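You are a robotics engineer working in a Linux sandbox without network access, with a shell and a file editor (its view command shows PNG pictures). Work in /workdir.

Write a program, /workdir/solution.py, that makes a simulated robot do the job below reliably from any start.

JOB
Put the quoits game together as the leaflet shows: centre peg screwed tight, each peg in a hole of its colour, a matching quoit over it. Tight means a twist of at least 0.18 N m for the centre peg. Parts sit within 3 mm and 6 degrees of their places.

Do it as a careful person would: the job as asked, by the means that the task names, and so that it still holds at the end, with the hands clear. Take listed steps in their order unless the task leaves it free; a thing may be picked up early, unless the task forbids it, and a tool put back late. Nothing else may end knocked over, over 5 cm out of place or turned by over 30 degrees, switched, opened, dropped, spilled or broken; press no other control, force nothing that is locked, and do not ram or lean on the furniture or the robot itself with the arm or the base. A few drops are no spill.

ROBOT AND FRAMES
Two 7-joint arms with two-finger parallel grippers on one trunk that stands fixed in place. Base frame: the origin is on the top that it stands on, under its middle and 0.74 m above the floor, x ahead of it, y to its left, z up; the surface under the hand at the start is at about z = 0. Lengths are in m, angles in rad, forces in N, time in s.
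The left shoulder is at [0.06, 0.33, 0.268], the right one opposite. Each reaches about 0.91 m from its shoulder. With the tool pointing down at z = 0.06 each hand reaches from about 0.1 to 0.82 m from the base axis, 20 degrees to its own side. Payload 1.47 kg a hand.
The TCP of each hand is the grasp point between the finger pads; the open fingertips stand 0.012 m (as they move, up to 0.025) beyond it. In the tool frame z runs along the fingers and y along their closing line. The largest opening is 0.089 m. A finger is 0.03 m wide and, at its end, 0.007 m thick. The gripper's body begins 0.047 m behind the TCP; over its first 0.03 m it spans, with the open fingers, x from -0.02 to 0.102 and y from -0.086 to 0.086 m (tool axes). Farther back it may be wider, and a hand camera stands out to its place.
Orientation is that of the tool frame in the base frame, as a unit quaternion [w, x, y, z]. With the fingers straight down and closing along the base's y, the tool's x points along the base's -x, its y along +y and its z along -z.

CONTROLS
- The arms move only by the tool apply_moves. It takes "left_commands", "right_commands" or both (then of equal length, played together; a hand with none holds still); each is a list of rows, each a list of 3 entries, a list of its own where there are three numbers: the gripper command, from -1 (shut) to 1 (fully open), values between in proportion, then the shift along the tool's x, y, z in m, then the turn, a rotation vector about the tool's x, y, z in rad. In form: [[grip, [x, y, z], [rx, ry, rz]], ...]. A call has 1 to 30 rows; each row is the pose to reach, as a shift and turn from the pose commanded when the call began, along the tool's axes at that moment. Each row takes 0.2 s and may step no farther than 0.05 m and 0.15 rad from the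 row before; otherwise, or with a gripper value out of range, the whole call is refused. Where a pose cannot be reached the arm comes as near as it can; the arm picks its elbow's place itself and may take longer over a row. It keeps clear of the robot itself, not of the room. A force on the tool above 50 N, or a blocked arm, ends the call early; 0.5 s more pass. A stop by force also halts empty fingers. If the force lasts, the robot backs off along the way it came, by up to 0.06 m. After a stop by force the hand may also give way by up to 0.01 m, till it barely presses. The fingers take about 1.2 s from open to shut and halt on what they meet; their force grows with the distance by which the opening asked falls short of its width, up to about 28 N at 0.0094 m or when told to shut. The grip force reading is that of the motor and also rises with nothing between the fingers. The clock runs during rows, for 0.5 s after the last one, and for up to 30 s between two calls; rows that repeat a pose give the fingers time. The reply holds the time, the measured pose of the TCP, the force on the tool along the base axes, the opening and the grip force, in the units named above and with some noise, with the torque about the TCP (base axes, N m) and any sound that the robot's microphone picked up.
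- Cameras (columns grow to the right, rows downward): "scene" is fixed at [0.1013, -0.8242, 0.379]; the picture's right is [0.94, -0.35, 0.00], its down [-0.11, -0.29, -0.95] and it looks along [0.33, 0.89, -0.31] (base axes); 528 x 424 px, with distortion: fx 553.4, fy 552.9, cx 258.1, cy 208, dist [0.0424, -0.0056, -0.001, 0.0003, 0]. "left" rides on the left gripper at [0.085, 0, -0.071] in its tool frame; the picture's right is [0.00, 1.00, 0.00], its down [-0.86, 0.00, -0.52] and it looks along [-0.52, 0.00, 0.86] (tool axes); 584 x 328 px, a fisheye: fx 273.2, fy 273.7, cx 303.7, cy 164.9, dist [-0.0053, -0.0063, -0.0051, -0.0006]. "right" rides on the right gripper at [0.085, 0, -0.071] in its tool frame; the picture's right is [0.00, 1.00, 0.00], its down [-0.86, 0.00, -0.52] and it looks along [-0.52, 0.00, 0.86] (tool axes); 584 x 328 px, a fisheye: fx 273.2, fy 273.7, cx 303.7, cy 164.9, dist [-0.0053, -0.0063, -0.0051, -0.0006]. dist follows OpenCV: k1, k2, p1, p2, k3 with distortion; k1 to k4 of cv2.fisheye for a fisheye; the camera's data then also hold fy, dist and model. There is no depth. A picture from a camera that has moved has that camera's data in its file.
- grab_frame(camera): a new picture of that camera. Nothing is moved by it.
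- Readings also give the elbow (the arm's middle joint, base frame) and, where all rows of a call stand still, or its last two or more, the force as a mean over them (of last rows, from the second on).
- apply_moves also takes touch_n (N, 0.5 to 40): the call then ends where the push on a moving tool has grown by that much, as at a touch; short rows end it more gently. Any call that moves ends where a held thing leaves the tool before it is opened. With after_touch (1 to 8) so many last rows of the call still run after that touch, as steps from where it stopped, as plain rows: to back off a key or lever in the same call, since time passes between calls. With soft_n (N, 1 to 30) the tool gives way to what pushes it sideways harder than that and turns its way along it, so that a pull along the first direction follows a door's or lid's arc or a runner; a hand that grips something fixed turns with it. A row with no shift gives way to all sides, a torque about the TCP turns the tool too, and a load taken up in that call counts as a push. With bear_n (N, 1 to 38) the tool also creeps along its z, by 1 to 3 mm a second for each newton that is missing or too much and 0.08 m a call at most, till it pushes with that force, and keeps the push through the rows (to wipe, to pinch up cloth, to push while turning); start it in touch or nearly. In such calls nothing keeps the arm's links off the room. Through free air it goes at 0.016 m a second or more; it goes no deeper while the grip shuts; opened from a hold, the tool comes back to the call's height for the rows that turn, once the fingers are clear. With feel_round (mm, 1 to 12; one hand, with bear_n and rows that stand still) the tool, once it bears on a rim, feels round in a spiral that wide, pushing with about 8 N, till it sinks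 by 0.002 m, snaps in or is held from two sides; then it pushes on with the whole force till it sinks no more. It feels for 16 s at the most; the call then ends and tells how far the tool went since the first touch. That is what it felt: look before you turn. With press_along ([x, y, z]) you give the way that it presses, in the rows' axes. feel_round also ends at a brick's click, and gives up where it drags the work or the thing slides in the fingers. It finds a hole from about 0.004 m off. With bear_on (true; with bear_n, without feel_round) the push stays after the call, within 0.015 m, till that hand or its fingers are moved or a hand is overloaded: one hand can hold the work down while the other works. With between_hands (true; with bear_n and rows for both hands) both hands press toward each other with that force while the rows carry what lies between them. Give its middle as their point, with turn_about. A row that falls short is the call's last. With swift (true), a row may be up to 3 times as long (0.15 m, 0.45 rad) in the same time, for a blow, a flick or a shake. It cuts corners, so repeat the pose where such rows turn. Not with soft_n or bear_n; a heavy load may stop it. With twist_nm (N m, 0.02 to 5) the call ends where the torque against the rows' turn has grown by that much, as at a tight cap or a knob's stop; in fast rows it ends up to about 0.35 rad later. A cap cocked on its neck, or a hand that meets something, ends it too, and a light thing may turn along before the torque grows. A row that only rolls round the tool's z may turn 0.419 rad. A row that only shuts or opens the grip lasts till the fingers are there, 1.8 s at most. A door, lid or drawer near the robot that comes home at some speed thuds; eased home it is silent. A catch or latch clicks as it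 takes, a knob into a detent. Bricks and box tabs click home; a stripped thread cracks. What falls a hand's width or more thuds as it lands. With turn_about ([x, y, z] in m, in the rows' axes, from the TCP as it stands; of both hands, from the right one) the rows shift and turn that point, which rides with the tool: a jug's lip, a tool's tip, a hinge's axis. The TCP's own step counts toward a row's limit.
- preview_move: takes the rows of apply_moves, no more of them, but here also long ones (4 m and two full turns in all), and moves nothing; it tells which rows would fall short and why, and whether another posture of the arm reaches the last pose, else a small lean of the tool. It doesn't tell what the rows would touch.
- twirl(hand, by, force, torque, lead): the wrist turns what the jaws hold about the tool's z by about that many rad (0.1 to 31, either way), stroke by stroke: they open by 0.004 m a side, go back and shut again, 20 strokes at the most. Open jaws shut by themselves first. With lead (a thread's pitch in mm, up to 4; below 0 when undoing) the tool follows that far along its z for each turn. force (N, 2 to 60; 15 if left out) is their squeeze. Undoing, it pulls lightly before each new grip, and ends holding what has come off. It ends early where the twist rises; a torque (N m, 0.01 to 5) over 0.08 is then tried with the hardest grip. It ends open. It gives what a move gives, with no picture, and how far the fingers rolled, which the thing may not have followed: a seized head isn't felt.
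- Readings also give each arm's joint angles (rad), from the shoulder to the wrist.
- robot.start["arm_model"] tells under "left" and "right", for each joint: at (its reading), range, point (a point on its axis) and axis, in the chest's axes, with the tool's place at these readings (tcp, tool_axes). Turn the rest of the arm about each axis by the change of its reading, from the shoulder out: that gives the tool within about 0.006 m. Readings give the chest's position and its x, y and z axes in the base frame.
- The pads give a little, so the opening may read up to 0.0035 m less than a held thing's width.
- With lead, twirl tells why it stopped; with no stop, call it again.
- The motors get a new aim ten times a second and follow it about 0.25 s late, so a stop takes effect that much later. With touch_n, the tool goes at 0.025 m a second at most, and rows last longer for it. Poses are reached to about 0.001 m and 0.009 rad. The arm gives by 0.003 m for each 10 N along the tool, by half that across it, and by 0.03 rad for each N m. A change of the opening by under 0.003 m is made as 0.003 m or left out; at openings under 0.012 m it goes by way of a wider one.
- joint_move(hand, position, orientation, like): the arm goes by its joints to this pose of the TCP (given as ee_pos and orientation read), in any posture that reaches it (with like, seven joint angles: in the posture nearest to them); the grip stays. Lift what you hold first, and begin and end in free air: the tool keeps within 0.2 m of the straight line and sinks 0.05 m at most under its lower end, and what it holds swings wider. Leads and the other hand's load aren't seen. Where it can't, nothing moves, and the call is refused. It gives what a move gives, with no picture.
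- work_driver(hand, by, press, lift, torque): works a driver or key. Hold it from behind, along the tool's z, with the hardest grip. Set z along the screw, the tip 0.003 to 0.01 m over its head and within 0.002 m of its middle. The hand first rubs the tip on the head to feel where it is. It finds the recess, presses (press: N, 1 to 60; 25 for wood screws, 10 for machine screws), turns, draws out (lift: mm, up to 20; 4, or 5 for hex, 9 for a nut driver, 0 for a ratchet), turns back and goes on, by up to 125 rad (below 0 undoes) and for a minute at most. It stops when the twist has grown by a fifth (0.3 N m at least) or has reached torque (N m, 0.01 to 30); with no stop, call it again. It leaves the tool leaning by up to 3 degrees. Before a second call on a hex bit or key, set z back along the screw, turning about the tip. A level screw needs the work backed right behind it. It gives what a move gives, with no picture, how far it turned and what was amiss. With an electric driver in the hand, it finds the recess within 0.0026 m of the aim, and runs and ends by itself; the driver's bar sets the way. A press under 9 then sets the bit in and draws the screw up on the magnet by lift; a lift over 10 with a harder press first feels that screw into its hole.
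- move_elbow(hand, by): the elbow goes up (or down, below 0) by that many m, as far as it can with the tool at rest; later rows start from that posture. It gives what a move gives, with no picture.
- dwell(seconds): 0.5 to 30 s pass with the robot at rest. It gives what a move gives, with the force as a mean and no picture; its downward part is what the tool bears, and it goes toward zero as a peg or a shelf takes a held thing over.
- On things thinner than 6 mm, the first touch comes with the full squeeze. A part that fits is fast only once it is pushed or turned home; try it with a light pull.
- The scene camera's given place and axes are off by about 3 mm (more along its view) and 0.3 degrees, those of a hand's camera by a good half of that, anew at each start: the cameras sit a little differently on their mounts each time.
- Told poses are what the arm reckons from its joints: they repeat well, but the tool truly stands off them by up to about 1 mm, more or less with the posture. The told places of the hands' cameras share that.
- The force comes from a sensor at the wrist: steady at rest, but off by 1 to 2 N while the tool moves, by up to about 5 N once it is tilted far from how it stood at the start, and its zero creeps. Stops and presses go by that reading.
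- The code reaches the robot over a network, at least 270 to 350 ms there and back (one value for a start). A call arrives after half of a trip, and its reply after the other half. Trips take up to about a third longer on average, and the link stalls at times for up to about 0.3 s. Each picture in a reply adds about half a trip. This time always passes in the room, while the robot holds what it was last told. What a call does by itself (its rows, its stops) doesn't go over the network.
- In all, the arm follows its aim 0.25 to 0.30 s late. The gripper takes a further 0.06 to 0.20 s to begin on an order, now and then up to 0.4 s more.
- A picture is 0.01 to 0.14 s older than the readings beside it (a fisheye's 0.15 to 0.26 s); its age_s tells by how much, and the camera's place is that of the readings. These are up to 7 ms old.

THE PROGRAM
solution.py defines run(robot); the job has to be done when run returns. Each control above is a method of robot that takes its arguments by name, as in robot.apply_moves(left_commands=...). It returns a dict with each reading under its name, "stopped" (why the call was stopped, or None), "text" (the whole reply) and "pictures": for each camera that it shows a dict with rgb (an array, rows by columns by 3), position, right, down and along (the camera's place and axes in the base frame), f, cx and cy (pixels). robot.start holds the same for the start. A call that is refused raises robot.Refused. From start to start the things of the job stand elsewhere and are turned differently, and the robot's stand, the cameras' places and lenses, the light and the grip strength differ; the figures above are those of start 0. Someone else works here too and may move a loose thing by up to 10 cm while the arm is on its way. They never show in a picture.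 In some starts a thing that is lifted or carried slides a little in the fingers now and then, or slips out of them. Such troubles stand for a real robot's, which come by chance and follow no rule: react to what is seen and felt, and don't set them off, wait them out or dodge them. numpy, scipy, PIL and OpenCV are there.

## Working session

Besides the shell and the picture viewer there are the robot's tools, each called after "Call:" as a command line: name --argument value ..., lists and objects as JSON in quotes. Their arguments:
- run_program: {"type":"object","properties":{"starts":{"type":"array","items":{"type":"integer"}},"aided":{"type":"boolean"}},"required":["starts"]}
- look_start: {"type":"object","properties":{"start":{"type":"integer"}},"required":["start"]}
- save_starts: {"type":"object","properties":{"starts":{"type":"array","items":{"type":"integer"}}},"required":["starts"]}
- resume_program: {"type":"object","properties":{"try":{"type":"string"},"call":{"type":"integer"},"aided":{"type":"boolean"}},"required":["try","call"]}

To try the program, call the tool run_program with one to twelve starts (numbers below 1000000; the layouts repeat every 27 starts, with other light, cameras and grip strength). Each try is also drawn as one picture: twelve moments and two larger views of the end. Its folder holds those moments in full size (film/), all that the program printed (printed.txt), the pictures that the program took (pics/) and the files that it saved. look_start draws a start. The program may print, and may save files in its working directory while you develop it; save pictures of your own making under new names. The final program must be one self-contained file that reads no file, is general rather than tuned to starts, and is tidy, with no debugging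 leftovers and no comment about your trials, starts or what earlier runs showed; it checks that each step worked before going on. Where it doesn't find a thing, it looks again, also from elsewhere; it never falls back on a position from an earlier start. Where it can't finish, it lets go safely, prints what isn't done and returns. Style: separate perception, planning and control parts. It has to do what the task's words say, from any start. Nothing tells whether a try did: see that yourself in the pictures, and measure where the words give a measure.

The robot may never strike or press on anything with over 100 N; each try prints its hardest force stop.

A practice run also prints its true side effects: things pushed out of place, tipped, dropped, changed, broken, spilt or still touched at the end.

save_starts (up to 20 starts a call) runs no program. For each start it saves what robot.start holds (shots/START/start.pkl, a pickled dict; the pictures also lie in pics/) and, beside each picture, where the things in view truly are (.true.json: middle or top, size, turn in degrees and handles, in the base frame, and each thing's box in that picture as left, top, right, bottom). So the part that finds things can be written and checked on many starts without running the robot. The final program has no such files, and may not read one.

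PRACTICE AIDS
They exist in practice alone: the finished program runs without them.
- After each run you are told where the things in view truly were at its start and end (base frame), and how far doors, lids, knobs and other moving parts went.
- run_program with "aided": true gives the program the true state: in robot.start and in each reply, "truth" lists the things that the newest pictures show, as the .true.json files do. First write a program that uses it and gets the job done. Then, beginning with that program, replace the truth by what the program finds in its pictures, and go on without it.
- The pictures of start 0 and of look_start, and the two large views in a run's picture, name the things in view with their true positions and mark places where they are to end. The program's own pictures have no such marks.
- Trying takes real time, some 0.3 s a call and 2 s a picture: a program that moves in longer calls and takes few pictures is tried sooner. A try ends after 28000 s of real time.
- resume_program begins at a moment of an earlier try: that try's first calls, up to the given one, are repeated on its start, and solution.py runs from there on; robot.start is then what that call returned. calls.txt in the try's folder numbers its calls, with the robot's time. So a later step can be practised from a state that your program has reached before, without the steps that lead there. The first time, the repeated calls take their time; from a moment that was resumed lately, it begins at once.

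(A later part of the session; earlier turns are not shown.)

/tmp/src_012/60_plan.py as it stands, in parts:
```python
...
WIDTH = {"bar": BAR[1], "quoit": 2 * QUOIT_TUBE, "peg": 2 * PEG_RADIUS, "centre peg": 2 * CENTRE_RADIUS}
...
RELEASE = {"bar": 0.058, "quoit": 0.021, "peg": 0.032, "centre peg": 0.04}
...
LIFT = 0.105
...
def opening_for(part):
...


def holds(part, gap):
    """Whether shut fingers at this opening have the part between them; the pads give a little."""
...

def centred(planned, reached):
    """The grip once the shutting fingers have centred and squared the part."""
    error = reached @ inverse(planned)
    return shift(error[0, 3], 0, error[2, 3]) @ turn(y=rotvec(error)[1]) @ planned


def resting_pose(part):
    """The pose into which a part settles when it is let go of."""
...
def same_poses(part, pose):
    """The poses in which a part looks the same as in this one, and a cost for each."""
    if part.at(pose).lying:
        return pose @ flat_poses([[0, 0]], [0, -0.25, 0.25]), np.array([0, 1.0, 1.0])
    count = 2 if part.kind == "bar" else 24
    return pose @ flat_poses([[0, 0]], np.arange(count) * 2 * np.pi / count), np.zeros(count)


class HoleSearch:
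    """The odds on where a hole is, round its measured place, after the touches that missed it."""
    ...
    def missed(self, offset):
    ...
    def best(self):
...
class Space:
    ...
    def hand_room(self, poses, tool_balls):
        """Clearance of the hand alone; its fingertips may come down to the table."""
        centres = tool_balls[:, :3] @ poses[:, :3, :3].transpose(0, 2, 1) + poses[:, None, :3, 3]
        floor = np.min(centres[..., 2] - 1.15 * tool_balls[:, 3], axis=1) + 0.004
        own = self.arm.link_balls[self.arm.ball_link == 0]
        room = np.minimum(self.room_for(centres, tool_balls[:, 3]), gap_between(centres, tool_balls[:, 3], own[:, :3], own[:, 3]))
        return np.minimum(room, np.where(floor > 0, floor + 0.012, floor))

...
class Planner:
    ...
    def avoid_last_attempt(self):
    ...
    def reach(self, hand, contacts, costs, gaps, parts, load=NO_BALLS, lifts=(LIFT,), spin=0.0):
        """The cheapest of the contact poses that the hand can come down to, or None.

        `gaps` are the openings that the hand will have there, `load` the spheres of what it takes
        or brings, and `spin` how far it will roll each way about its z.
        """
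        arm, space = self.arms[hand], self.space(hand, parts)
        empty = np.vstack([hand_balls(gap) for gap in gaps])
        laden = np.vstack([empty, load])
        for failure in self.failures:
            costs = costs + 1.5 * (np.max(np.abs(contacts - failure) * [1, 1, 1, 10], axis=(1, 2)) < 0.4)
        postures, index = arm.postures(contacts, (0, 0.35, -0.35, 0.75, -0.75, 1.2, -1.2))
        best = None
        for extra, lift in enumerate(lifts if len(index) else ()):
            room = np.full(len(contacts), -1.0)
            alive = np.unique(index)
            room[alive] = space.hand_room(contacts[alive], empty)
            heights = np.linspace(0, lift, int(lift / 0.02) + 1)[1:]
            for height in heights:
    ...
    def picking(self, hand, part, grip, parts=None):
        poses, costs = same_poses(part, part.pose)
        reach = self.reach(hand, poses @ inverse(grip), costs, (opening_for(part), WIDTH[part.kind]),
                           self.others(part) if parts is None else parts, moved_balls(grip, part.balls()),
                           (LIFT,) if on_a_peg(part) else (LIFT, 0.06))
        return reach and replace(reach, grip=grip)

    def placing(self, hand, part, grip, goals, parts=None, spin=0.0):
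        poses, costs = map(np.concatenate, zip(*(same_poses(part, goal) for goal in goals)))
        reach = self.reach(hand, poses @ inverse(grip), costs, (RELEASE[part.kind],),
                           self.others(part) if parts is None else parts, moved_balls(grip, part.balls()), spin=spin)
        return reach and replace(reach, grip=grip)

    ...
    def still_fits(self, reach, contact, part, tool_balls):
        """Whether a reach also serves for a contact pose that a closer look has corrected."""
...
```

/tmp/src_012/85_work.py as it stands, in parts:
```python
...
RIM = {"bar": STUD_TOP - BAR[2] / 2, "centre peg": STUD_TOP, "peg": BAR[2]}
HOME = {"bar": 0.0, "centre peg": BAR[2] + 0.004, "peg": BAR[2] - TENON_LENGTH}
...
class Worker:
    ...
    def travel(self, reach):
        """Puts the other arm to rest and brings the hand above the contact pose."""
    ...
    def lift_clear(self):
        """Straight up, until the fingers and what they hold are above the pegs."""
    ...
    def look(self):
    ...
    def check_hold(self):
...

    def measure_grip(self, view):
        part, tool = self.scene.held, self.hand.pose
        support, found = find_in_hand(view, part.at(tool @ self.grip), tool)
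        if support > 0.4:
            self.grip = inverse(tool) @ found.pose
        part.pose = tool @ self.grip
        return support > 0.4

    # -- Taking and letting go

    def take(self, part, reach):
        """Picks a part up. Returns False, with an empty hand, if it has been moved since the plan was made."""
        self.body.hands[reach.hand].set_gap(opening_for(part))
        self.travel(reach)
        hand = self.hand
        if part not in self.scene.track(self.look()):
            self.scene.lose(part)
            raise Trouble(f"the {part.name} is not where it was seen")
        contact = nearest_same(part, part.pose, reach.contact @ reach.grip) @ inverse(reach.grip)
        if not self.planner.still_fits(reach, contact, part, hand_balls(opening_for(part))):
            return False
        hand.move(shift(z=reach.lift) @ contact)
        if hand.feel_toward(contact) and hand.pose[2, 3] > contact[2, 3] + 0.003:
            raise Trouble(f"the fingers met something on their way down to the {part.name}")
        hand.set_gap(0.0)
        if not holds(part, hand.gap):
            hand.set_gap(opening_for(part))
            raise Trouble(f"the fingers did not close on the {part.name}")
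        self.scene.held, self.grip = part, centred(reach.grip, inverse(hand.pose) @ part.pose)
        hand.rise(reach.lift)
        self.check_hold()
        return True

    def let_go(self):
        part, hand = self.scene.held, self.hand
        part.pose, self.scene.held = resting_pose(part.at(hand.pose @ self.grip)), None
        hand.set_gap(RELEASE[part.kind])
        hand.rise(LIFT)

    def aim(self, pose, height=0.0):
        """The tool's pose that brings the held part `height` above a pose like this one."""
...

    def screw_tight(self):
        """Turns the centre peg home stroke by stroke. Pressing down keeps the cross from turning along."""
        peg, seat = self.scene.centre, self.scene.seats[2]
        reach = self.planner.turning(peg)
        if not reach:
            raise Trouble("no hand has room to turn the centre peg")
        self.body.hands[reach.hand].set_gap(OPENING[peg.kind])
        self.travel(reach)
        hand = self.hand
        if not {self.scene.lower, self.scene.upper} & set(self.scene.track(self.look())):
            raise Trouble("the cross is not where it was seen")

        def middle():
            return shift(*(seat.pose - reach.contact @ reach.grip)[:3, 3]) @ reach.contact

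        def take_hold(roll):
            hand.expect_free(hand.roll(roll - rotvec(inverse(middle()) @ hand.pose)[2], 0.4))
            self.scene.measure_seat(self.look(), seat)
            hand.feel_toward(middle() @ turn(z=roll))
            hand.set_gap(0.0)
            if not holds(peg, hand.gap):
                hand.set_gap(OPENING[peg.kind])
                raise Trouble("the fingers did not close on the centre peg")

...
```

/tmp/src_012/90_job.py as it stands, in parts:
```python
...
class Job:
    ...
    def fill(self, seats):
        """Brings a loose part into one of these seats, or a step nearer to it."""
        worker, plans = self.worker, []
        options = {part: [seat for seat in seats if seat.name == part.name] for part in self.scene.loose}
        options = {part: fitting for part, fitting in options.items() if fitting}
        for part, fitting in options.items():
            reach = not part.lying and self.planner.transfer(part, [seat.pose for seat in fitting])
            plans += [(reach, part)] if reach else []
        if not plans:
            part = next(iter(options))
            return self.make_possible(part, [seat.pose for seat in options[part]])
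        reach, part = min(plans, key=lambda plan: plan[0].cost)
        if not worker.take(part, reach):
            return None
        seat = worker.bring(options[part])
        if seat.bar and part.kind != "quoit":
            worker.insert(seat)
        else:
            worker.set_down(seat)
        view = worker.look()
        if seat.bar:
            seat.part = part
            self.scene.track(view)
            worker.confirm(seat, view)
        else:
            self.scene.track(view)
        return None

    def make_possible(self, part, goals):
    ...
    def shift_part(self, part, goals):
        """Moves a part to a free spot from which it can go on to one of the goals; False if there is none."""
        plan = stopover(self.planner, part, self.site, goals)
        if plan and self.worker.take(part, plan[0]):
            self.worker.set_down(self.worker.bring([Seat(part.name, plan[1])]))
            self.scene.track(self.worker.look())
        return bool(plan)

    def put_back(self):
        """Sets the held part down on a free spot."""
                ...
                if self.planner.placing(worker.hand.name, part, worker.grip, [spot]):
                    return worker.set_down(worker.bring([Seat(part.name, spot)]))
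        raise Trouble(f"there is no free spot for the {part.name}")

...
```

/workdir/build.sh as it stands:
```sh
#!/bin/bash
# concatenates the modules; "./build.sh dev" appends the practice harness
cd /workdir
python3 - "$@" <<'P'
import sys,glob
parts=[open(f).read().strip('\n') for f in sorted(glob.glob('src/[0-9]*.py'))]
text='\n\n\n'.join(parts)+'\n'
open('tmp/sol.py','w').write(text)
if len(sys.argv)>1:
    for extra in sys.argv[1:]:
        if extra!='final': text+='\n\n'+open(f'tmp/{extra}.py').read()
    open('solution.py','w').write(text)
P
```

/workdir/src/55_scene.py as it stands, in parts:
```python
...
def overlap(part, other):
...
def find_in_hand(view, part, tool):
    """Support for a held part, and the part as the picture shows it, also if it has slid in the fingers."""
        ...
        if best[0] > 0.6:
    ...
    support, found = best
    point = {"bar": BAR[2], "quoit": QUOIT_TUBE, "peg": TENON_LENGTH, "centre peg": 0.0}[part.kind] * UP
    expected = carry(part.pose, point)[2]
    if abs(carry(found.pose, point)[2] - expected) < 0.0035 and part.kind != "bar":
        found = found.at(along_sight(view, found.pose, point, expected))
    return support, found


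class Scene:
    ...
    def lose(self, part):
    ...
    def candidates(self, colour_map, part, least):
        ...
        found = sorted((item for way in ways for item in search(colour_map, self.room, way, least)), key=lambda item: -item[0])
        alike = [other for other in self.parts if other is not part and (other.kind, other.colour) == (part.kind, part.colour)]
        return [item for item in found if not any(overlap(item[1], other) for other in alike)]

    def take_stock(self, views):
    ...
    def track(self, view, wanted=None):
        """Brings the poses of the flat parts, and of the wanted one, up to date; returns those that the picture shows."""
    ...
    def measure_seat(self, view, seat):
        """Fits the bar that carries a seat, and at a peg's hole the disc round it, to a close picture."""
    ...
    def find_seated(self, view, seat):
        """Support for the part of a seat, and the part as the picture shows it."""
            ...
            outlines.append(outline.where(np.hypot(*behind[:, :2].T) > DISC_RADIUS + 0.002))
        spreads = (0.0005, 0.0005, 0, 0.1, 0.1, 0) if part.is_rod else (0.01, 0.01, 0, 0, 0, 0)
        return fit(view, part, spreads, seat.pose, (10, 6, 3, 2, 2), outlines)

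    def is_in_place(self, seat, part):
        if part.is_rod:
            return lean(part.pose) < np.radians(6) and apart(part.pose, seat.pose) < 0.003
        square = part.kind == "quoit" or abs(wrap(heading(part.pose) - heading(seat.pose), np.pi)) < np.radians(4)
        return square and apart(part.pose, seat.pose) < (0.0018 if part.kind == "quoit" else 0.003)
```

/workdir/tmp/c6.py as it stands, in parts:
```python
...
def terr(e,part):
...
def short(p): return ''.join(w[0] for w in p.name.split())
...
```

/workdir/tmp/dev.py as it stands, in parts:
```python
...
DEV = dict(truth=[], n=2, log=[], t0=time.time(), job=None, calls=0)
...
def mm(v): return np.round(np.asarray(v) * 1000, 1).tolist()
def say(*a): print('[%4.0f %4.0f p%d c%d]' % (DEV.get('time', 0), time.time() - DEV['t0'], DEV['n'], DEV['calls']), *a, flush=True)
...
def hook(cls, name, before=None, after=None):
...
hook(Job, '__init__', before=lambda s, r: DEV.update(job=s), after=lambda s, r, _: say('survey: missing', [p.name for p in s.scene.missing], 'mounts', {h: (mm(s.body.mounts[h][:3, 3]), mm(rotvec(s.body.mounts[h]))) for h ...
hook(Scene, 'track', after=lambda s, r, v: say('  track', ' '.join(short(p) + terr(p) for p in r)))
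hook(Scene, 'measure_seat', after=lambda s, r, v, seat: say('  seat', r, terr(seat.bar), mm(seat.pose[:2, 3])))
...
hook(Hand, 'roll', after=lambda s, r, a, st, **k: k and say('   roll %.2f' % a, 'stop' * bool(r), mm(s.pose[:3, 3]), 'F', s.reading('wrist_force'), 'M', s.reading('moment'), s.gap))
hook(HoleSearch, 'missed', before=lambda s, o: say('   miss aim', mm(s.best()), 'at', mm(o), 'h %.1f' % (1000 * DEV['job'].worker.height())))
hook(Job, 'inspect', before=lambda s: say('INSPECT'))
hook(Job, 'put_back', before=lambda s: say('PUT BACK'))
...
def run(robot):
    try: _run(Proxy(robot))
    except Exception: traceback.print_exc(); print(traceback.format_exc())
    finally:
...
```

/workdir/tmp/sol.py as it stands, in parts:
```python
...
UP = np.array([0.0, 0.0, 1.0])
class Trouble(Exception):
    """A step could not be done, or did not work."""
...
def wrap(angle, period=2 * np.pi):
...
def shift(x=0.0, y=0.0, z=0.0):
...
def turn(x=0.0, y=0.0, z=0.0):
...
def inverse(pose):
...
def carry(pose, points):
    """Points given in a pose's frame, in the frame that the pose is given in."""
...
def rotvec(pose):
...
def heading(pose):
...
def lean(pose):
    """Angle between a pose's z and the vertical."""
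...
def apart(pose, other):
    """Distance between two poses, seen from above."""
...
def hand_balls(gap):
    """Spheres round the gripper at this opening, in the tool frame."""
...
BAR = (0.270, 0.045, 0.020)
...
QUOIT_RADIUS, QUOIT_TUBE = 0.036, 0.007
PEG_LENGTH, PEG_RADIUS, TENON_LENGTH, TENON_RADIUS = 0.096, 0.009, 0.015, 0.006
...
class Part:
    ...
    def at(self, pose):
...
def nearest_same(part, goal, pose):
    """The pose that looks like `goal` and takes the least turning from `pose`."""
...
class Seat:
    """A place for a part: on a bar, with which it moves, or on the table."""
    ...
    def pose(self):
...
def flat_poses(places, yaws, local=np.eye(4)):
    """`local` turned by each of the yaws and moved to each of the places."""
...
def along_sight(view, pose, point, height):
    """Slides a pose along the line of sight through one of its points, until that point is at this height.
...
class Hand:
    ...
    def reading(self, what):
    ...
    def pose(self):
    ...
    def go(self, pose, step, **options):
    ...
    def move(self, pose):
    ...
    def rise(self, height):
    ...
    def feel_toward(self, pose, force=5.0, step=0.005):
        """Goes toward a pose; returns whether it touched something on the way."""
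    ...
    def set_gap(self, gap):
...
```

```bash
cd /workdir && python3 - <<'E'
def sub(f,a,b,n=1):
    s=open(f).read(); assert s.count(a)==n,(f,a,s.count(a)); open(f,'w').write(s.replace(a,b))
f='src/55_scene.py'
sub(f,'''    point = {"bar": BAR[2], "quoit": QUOIT_TUBE, "peg": TENON_LENGTH, "centre peg": 0.0}[part.kind] * UP
    expected = carry(part.pose, point)[2]
    if abs(carry(found.pose, point)[2] - expected) < 0.0035 and part.kind != "bar":
        found = found.at(along_sight(view, found.pose, point, expected))
    return support, found
''','''    point = {"bar": BAR[2], "quoit": QUOIT_TUBE, "peg": TENON_LENGTH, "centre peg": 0.0}[part.kind] * UP
    risen = (found.pose @ inverse(part.pose) @ tool - tool)[2, 3]
    if part.is_rod or abs(risen) < 0.0035:  # the height in the fingers is known better than the picture tells it
        found = found.at(along_sight(view, found.pose, point, carry(found.pose, point)[2] - risen))
    return support, found
''')
sub(f,'''        spreads = (0.0005, 0.0005, 0, 0.1, 0.1, 0) if part.is_rod''','''        spreads = (0.0005, 0.0005, 0, 0.04, 0.04, 0) if part.is_rod''')
sub(f,'''        if part.is_rod:
            return lean(part.pose) < np.radians(6) and apart(part.pose, seat.pose) < 0.003
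        square = part.kind == "quoit" or abs(wrap(heading(part.pose) - heading(seat.pose), np.pi)) < np.radians(4)
        return square and apart(part.pose, seat.pose) < (0.0018 if part.kind == "quoit" else 0.003)
''','''        square = part.kind != "bar" or abs(wrap(heading(part.pose) - heading(seat.pose), np.pi)) < np.radians(4)
        return (square and lean(part.pose) < np.radians(6)
                and apart(part.pose, seat.pose) < (0.0018 if part.kind == "quoit" else 0.003))
''')
sub(f,'''        alike = [other for other in self.parts if other is not part and (other.kind, other.colour) == (part.kind, part.colour)]
        return [item for item in found if not any(overlap(item[1], other) for other in alike)]
''','''        alike = [other for other in self.parts if other is not part and (other.kind, other.colour) == (part.kind, part.colour)]
        return [item for item in found if not any(overlap(item[1], other) for other in alike)]
''')
f='src/60_plan.py'
sub(f,'''def centred(planned, reached):
    """The grip once the shutting fingers have centred and squared the part."""
    error = reached @ inverse(planned)
    return shift(error[0, 3], 0, error[2, 3]) @ turn(y=rotvec(error)[1]) @ planned
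''','''def centred(part, planned, tool):
    """The grip once the shutting fingers have centred and squared the part."""
    error = inverse(tool) @ nearest_same(part, part.pose, tool @ planned) @ inverse(planned)
    return shift(error[0, 3], 0, error[2, 3]) @ turn(y=rotvec(error)[1]) @ planned
''')
sub(f,'''    if part.at(pose).lying:
        return pose @ flat_poses([[0, 0]], [0, -0.25, 0.25]), np.array([0, 1.0, 1.0])
    count = 2 if part.kind == "bar" else 24
    return pose @ flat_poses([[0, 0]], np.arange(count) * 2 * np.pi / count), np.zeros(count)
''','''    count = 2 if part.kind == "bar" else 1 if part.at(pose).lying else 24
    return pose @ flat_poses([[0, 0]], np.arange(count) * 2 * np.pi / count)
''')
sub(f,'''"""The poses in which a part looks the same as in this one, and a cost for each."""''','''"""The poses in which a part looks the same as in this one."""''')
sub(f,'''        poses, costs = same_poses(part, part.pose)
        reach = self.reach(hand, poses @ inverse(grip), costs, (opening_for(part), WIDTH[part.kind]),''','''        reach = self.reach(hand, same_poses(part, part.pose) @ inverse(grip), 0.0, (opening_for(part), WIDTH[part.kind]),''')
sub(f,'''        poses, costs = map(np.concatenate, zip(*(same_poses(part, goal) for goal in goals)))
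        reach = self.reach(hand, poses @ inverse(grip), costs, (RELEASE[part.kind],),''','''        poses = np.concatenate([same_poses(part, goal) for goal in goals])
        reach = self.reach(hand, poses @ inverse(grip), 0.0, (RELEASE[part.kind],),''')
sub(f,'''        for failure in self.failures:
            costs = costs +''','''        costs = np.broadcast_to(costs, len(contacts))
        for failure in self.failures:
            costs = costs +''')
sub(f,'''axis=1) + 0.004
        own =''','''axis=1) + 0.0005
        own =''')

f='src/85_work.py'
s=open(f).read()
a=s.index('    def measure_grip'); b=s.index('    def screw_tight')
s=s[:a]+'''    def measure_grip(self, view):
        part, tool = self.scene.held, self.hand.pose
        support, found = find_in_hand(view, part.at(tool @ self.grip), tool)
        if support > 0.4:
            self.grip = inverse(tool) @ found.pose
        part.pose = tool @ self.grip
        return support > 0.4

    def measure_fit(self, seat):
        """Measures the held part and its seat in one picture."""
        view = self.look()
        if not self.measure_grip(view):
            raise Trouble(f"the {self.scene.held.name} is not seen in the fingers")
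        if not self.scene.measure_seat(view, seat) and seat.bar not in self.scene.track(view, seat.bar):
            raise Trouble(f"the {seat.bar.name} is not seen under the {self.scene.held.name}")

    # -- Taking and letting go

    def take(self, part, reach):
        """Picks a part up. Returns False, with an empty hand, if it has been moved since the plan was made."""
        self.body.hands[reach.hand].set_gap(opening_for(part))
        self.travel(reach)
        hand = self.hand
        if part not in self.scene.track(self.look(), part):
            self.scene.lose(part)
            raise Trouble(f"the {part.name} is not where it was seen")
        contact = nearest_same(part, part.pose, reach.contact @ reach.grip) @ inverse(reach.grip)
        if not self.planner.still_fits(reach, contact, part, hand_balls(opening_for(part))):
            return False
        hand.move(shift(z=reach.lift) @ contact)
        if hand.feel_toward(contact) and hand.pose[2, 3] > contact[2, 3] + 0.003:
            raise Trouble(f"the fingers met something on their way down to the {part.name}")
        hand.set_gap(0.0)
        if not holds(part, hand.gap):
            hand.set_gap(opening_for(part))
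            hand.rise(reach.lift)
            self.scene.track(self.look(), part)
            raise Trouble(f"the fingers did not close on the {part.name}")
        self.scene.held, self.grip = part, centred(part, reach.grip, hand.pose)
        hand.rise(reach.lift)
        self.check_hold()
        return True

    def let_go(self):
        part, hand = self.scene.held, self.hand
        part.pose, self.scene.held = resting_pose(part.at(hand.pose @ self.grip)), None
        hand.set_gap(RELEASE[part.kind])
        hand.rise(LIFT)

    def aim(self, pose, height=0.0):
        """The tool's pose that brings the held part `height` above a pose like this one."""
        return shift(z=height) @ nearest_same(self.scene.held, pose, self.hand.pose @ self.grip) @ inverse(self.grip)

    def offset(self, pose):
        """Where the held part is, counted from a pose."""
        return (self.hand.pose @ self.grip - pose)[:3, 3]

    def bring(self, seats):
        """Carries the held part to above the handiest of the seats, and returns that seat."""
        part = self.scene.held
        for _ in range(4):
            reach = self.planner.placing(self.hand.name, part, self.grip, [seat.pose for seat in seats])
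            if not reach:
                break
            self.travel(reach)
            seat = min(seats, key=lambda seat: apart(seat.pose, reach.contact @ self.grip))
            view = self.look()
            gripped = self.measure_grip(view)
            if seat.bar not in self.scene.track(view, seat.bar) + [None] or seat.bar and not gripped:
                self.planner.avoid_last_attempt()
            elif self.planner.still_fits(reach, self.aim(seat.pose), part, hand_balls(RELEASE[part.kind])):
                self.hand.move(self.aim(seat.pose, LIFT))
                return seat
        raise Trouble(f"the {part.name} cannot be brought to its place")

    def lower_to(self, pose, height):
        """Lowers the held part to above a pose; returns whether it touched something before."""
        touched = self.hand.feel_toward(self.aim(pose, height), 4.0)
        self.check_hold()
        return touched

    def hover(self, pose, height):
        """Brings the held part exactly above a pose; the joints stick a little, so this may take a few moves."""
        for _ in range(3):
            self.hand.feel_toward(self.aim(pose, height), 6.0, 0.004)
            if np.hypot(*self.offset(pose)[:2]) < 0.0005:
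                return

    def touch_down(self, pose, height):
        touched = self.hand.feel_toward(self.aim(pose, height), 2.5, 0.0012)
        self.check_hold()
        return touched

    def set_down(self, pose):
        """Lowers the held part until it rests on the table, and lets go."""
        touched = self.lower_to(pose, 0.007) or self.touch_down(pose, -0.015)
        if not touched or self.offset(pose)[2] > 0.012:
            self.lift_clear()
            self.scene.track(self.look())
            raise Trouble(f"the {self.scene.held.name} does not come to rest on the table")
        self.let_go()

    # -- Fitting

    def lay_over_peg(self, seat):
        if self.lower_to(seat.pose, 0.01):
            raise Trouble(f"the {self.scene.held.name} met something on its way down")
        self.measure_fit(seat)
        for _ in range(4):
            self.hover(seat.pose, 0.003)
            if not self.touch_down(seat.pose, -0.008):
                raise Trouble(f"the {self.scene.held.name} found nothing to rest on")
            self.measure_fit(seat)
            if np.hypot(*self.offset(seat.pose)[:2]) < 0.0009:
                break
        self.let_go()

    def insert(self, seat):
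        """Feels for the hole with light touches, pushes the held part into its seat and lets go."""
        part = self.scene.held
        rim, home = RIM[part.kind] - seat.pose[2, 3], HOME[part.kind] - seat.pose[2, 3]
        if not self.lower_to(seat.pose, rim + 0.007):
            self.measure_fit(seat)
            self.hover(seat.pose, rim + 0.003)
            self.touch_down(seat.pose, home - 0.004)
        search = HoleSearch()
        for _ in range(16):
            height = self.offset(seat.pose)[2]
            if height < rim - 0.004:
                if self.press_home(seat, home):
                    return self.let_go()
                self.hand.feel_toward(self.aim(seat.pose, rim + 0.003), 15.0)
            elif height < rim + 0.02:  # the touch tells how deep the part sits in the fingers
                self.grip = inverse(self.hand.pose) @ shift(z=0.7 * (rim - height)) @ self.hand.pose @ self.grip
            else:
                break
            self.measure_fit(seat)
            search.missed(self.offset(seat.pose)[:2])
            target = shift(*search.best()) @ seat.pose
            self.hover(target, rim + 0.003)
            self.touch_down(target, home - 0.004)
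        raise Trouble(f"the {part.name} does not go into its place")

    def press_home(self, seat, home):
        """Pushes on a part that has entered its hole, and turns it to and fro while it sticks."""
        hand = self.hand
        for yaw in (0.0, 0.02, -0.04, 0.06, -0.08):
            place = (hand.pose @ self.grip)[:3, 3]
            if yaw:
                hand.go(shift(*place) @ turn(z=yaw) @ shift(*-place) @ hand.pose, 0.002)
            hand.feel_toward(shift(z=home - 0.005 - self.offset(seat.pose)[2]) @ hand.pose, 6.0, 0.002)
            self.check_hold()
            if self.offset(seat.pose)[2] < home + 0.003:
                return True
        return False

    def confirm(self, seat, view):
        """Whether the picture shows the seat's part in its place; one that lies beside it counts as loose again."""
        if not self.scene.measure_seat(view, seat):
            return False
        support, found = self.scene.find_seated(view, seat)
        if support > 0.45 and not self.scene.is_in_place(seat, found):
            seat.part.pose, seat.part = resting_pose(found), None
            raise Trouble(f"the {found.name} does not sit right")
        return support > 0.45

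'''+s[b:]
s=s.replace('''        if not {self.scene.lower, self.scene.upper} & set(self.scene.track(self.look())):''','''        if not {self.scene.lower, self.scene.upper} & set(self.scene.track(self.look(), self.scene.lower)):''')
s=s.replace('''            self.scene.measure_seat(self.look(), seat)
            hand.feel_toward(middle() @ turn(z=roll))''','''            self.scene.track(self.look(), self.scene.lower)
            hand.feel_toward(middle() @ turn(z=roll))''')
open(f,'w').write(s)

f='src/90_job.py'
sub(f,'''        if seat.bar and part.kind != "quoit":
            worker.insert(seat)
        else:
            worker.set_down(seat)
        view = worker.look()
        if seat.bar:
            seat.part = part
            self.scene.track(view)
            worker.confirm(seat, view)
        else:
            self.scene.track(view)
        return None
''','''        if not seat.bar:
            return self.put_down(seat.pose)
        if part.kind == "quoit":
            worker.lay_over_peg(seat)
        else:
            worker.insert(seat)
        seat.part = part
        return worker.confirm(seat, worker.look())

    def put_down(self, pose):
        part = self.scene.held
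        self.worker.set_down(pose)
        if part not in self.scene.track(self.worker.look(), part):
            self.scene.lose(part)
''')
sub(f,'''            self.worker.set_down(self.worker.bring([Seat(part.name, plan[1])]))
            self.scene.track(self.worker.look())
''','''            self.put_down(self.worker.bring([Seat(part.name, plan[1])]).pose)
''')
sub(f,'''return worker.set_down(worker.bring([Seat(part.name, spot)]))''','''return self.put_down(worker.bring([Seat(part.name, spot)]).pose)''')

f='tmp/dev.py'
sub(f,'''hook(Scene, 'track', after=lambda s, r, v: say(''','''hook(Scene, 'track', after=lambda s, r, v, w=None: say(''')
sub(f,'''say('   miss aim', mm(s.best()), 'at', mm(o), 'h %.1f' % (1000 * DEV['job'].worker.height())))''','''say('   miss aim', mm(s.best()), 'at', mm(o)))
hook(Worker, 'touch_down', after=lambda s, r, pose, h: say('   touch', r, mm(s.offset(pose)), 'F', s.hand.reading('wrist_force')))
hook(Worker, 'press_home', after=lambda s, r, seat, h: say('   press', r, mm(s.offset(seat.pose))))
class Enough(BaseException): pass
def cap(s):
    if DEV.get('time', 0) > CAP_S or DEV.get('tr', 0) >= CAP_T: raise Enough()
hook(Job, 'step', before=cap)
hook(Job, 'recover', before=lambda s: DEV.update(tr=DEV.get('tr', 0) + 1))
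CAP_S, CAP_T = 1300, 6''')
sub(f,'''    except Exception: traceback''','''    except Enough: say('CAPPED')
    except Exception: traceback''')
sub(f,'''hook(Job, 'inspect', ''','''hook(Job, 'work', after=lambda s, r: say('final', ' '.join(short(p) + terr(p) for p in s.scene.parts)))
hook(Job, 'inspect', ''')
E
./build.sh dev; cd tmp; python3 c6.py | grep -A1 "^1[3-6]\|^2\|^3[56]"; cat t5.py
```

```text
13 0.1s lb[-0.7,0.2,0.0]y0.3 bq[-1.6,-0.4,-0.0]
     held 0.86 [-0.7,0.4,-0.7]y-0.1 seat True [-0.7,0.2,0.0]y0.3 offset [-2.1, 0.2, 104.3]
14 0.1s lb[-0.8,-0.1,0.0]y0.3
     held 0.95 [-0.7,-0.3,1.0]y-0.6t1/0.2 seat True [-0.8,-0.1,0.0]y0.3 offset [2.2, -0.2, 34.0]
15 0.1s lb[-0.8,-0.1,0.0]y0.3
     held 0.97 [-1.1,0.5,-0.2]y-0.6 seat True [-0.8,-0.1,0.0]y0.3 offset [-0.3, 1.6, 27.8]
16 0.1s lb[-0.6,-0.1,0.0]y0.3
     held 0.97 [-0.9,-0.4,-0.4]y-0.7 seat True [-0.6,-0.0,0.0]y0.3 offset [-0.3, 1.7, 27.6]
23 0.1s lb[0.0,1.2,0.0]y0.3
     held 0.95 [-0.0,1.4,1.2]y-0.7t0/0.7 seat True [0.0,1.2,0.0]y0.3 offset [-2.9, 0.2, 33.2]
24 0.1s lb[0.1,1.8,0.0]y0.3
     held 0.94 [-0.3,1.5,0.4]y-0.3 seat True [0.1,1.8,0.0]y0.3 offset [-0.3, 0.7, 29.4]
35 0.3s lb[-1.2,-0.6,0.0]y0.2 cp[0.6,-1.0,0.3]t92/91.3 bq[-0.3,-1.6,0.0]
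     held 0.91 [-2.9,-0.0,-0.1]y0.0t0/0.6 seat True [-1.3,-0.6,0.0]y0.2 offset [-0.5, 2.6, 104.9]
36 0.1s lb[-2.4,-0.1,0.0]y0.3 bq[-0.0,-1.6,0.0]
     held 0.93 [-2.8,0.6,0.3]y-0.4t1/0.3 seat True [-2.4,-0.1,0.0]y0.3 offset [-1.5, -1.3, 34.3]
--
163 0.2s lb[-1.1,-1.6,0.0]y-0.6 ub[-1.1,-1.6,0.0]y0.4 bq[-1.0,-1.5,0.0]
     seated centre peg True 0.90 [-0.3, -0.0] [-1.6,-2.3,-0.5]t0/0.8
--
168 0.2s lb[0.7,0.5,0.0]y0.3 ub[0.7,0.5,0.0]y-0.0 rq[-0.6,-1.1,0.0] rq[-1.9,1.4,0.0] bq[0.7,-0.3,0.0]
     seated centre peg True 0.98 [-0.0, 0.2] [1.2,1.5,-0.5]t0/1.0
--
169 0.0s 
from dbg import *
from layouts import truth
ims=[]
def setup(k):
    st=pickle.load(open(f'shots/{k}/start.pkl','rb')); T=truth(k)
    parts=[p for p in map(tpart,T) if p]
    if not any(p.kind=='holder' for p in parts):
        P=np.array([p.middle for p in parts if p.kind=='peg']); d=P[0]-P[1]; parts.append(Part('holder','brown',flat_pose(*P.mean(0)[:2],np.arctan2(d[1],d[0]))))
    try: L=pickle.load(open(f'runs/010_start{k}/log.pkl','rb'))
    except: L=[(c,st,p) for c,p in st['pictures'].items()]
    lf=[t for t in T if t['name']=='leaflet']
    if len(L)>3: room=find_room(ColourMap([mkview(s,p) for c,s,p in L],(0.25,0),0.95,0.004))
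    else:
        t=lf[0]; yaw=np.radians(t['yaw']); 
        if np.array([-np.sin(yaw),np.cos(yaw)])@(np.array(t['centre'][:2])-np.mean([p.middle[:2] for p in parts],0))<0: yaw+=np.pi
        leaf=flat_pose(*t['centre'][:2],yaw); ty=np.round(yaw/(np.pi/4))*np.pi/4
        room=Room(flat_pose(*t['centre'][:2],ty)@shift(0,.11-.407),np.array([.62,.407]),leaf)
    return st,Planner(arms,room,parts,{h:np.array(st[h+'_joint angles']) for h in HANDS})
def plot(pl,site=None,extra=()):
    S=230; im=np.full((400,400,3),255,np.uint8); P=lambda x,y:(int(200-y*S),int(270-x*S))
    sq=np.array([[1,1,0],[1,-1,0],[-1,-1,0],[-1,1,0]]); r=pl.room
    cv2.polylines(im,[np.array([P(*p[:2]) for p in carry(r.table,sq*[*r.half_size,0])])],True,(0,120,0),1)
    col=dict(red=(0,0,255),blue=(255,0,0),yellow=(0,180,220),brown=(60,90,130))
    for b in fixed_shadow(pl): cv2.circle(im,P(*b[:2]),int(b[3]*S),(170,170,170),-1)
    if site is not None:
        for b in moved_balls(site,footprint()): cv2.circle(im,P(*b[:2]),int(b[3]*S),(150,255,150),-1)
    for p in list(pl.parts)[::-1]+list(extra):
        for b in shadow(p): cv2.circle(im,P(*b[:2]),max(1,int(b[3]*S)),col[p.colour],1)
    cv2.rectangle(im,(0,0),(399,399),(0,0,0),1); return im
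if __name__=='__main__':
  for k in map(int,sys.argv[1:]):
    st,pl=setup(k); t=time.time()
    try: site=choose_site(pl)
    except Trouble as e: site=None; print(e)
    t=time.time()-t
    print(k,'t%.0f'%t,'parks',[len(pl.parks[h][0]) for h in HANDS],'start room',[pl.space(h,pl.parts,pl.postures[other_hand(h)]).room(pl.postures[h]+np.linspace(-3,3,13)[:,None]*np.eye(7)[6],hand_balls(FULL_GAP)).min().round(3).item() for h in HANDS],' '.join('%s:%s'%(p.name[:1]+p.name.split()[-1][:1],'/'.join('%.1f'%pl.picking_cost(h,p) for h in HANDS).replace('inf','-')) for p in pl.parts if p.kind!='holder'),flush=True)
    ims.append(plot(pl,site))
  mont(ims,5,'tmp/a%s.png'%sys.argv[1],labels=sys.argv[1:])
```

```bash
cd /workdir && python3 - <<'E'
def sub(f,a,b,n=1):
    s=open(f).read(); assert s.count(a)==n,(f,a,s.count(a)); open(f,'w').write(s.replace(a,b))
f='src/85_work.py'
sub(f,'''            if seat.bar not in self.scene.track(view, seat.bar) + [None] or seat.bar and not gripped:
''','''            seen = self.scene.track(view, seat.bar)
            if seat.bar and not (gripped and (seat.bar in seen or self.scene.measure_seat(view, seat))):
''')
E
./build.sh dev; python3 -c "import solution"
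```

```text
(no output)
```

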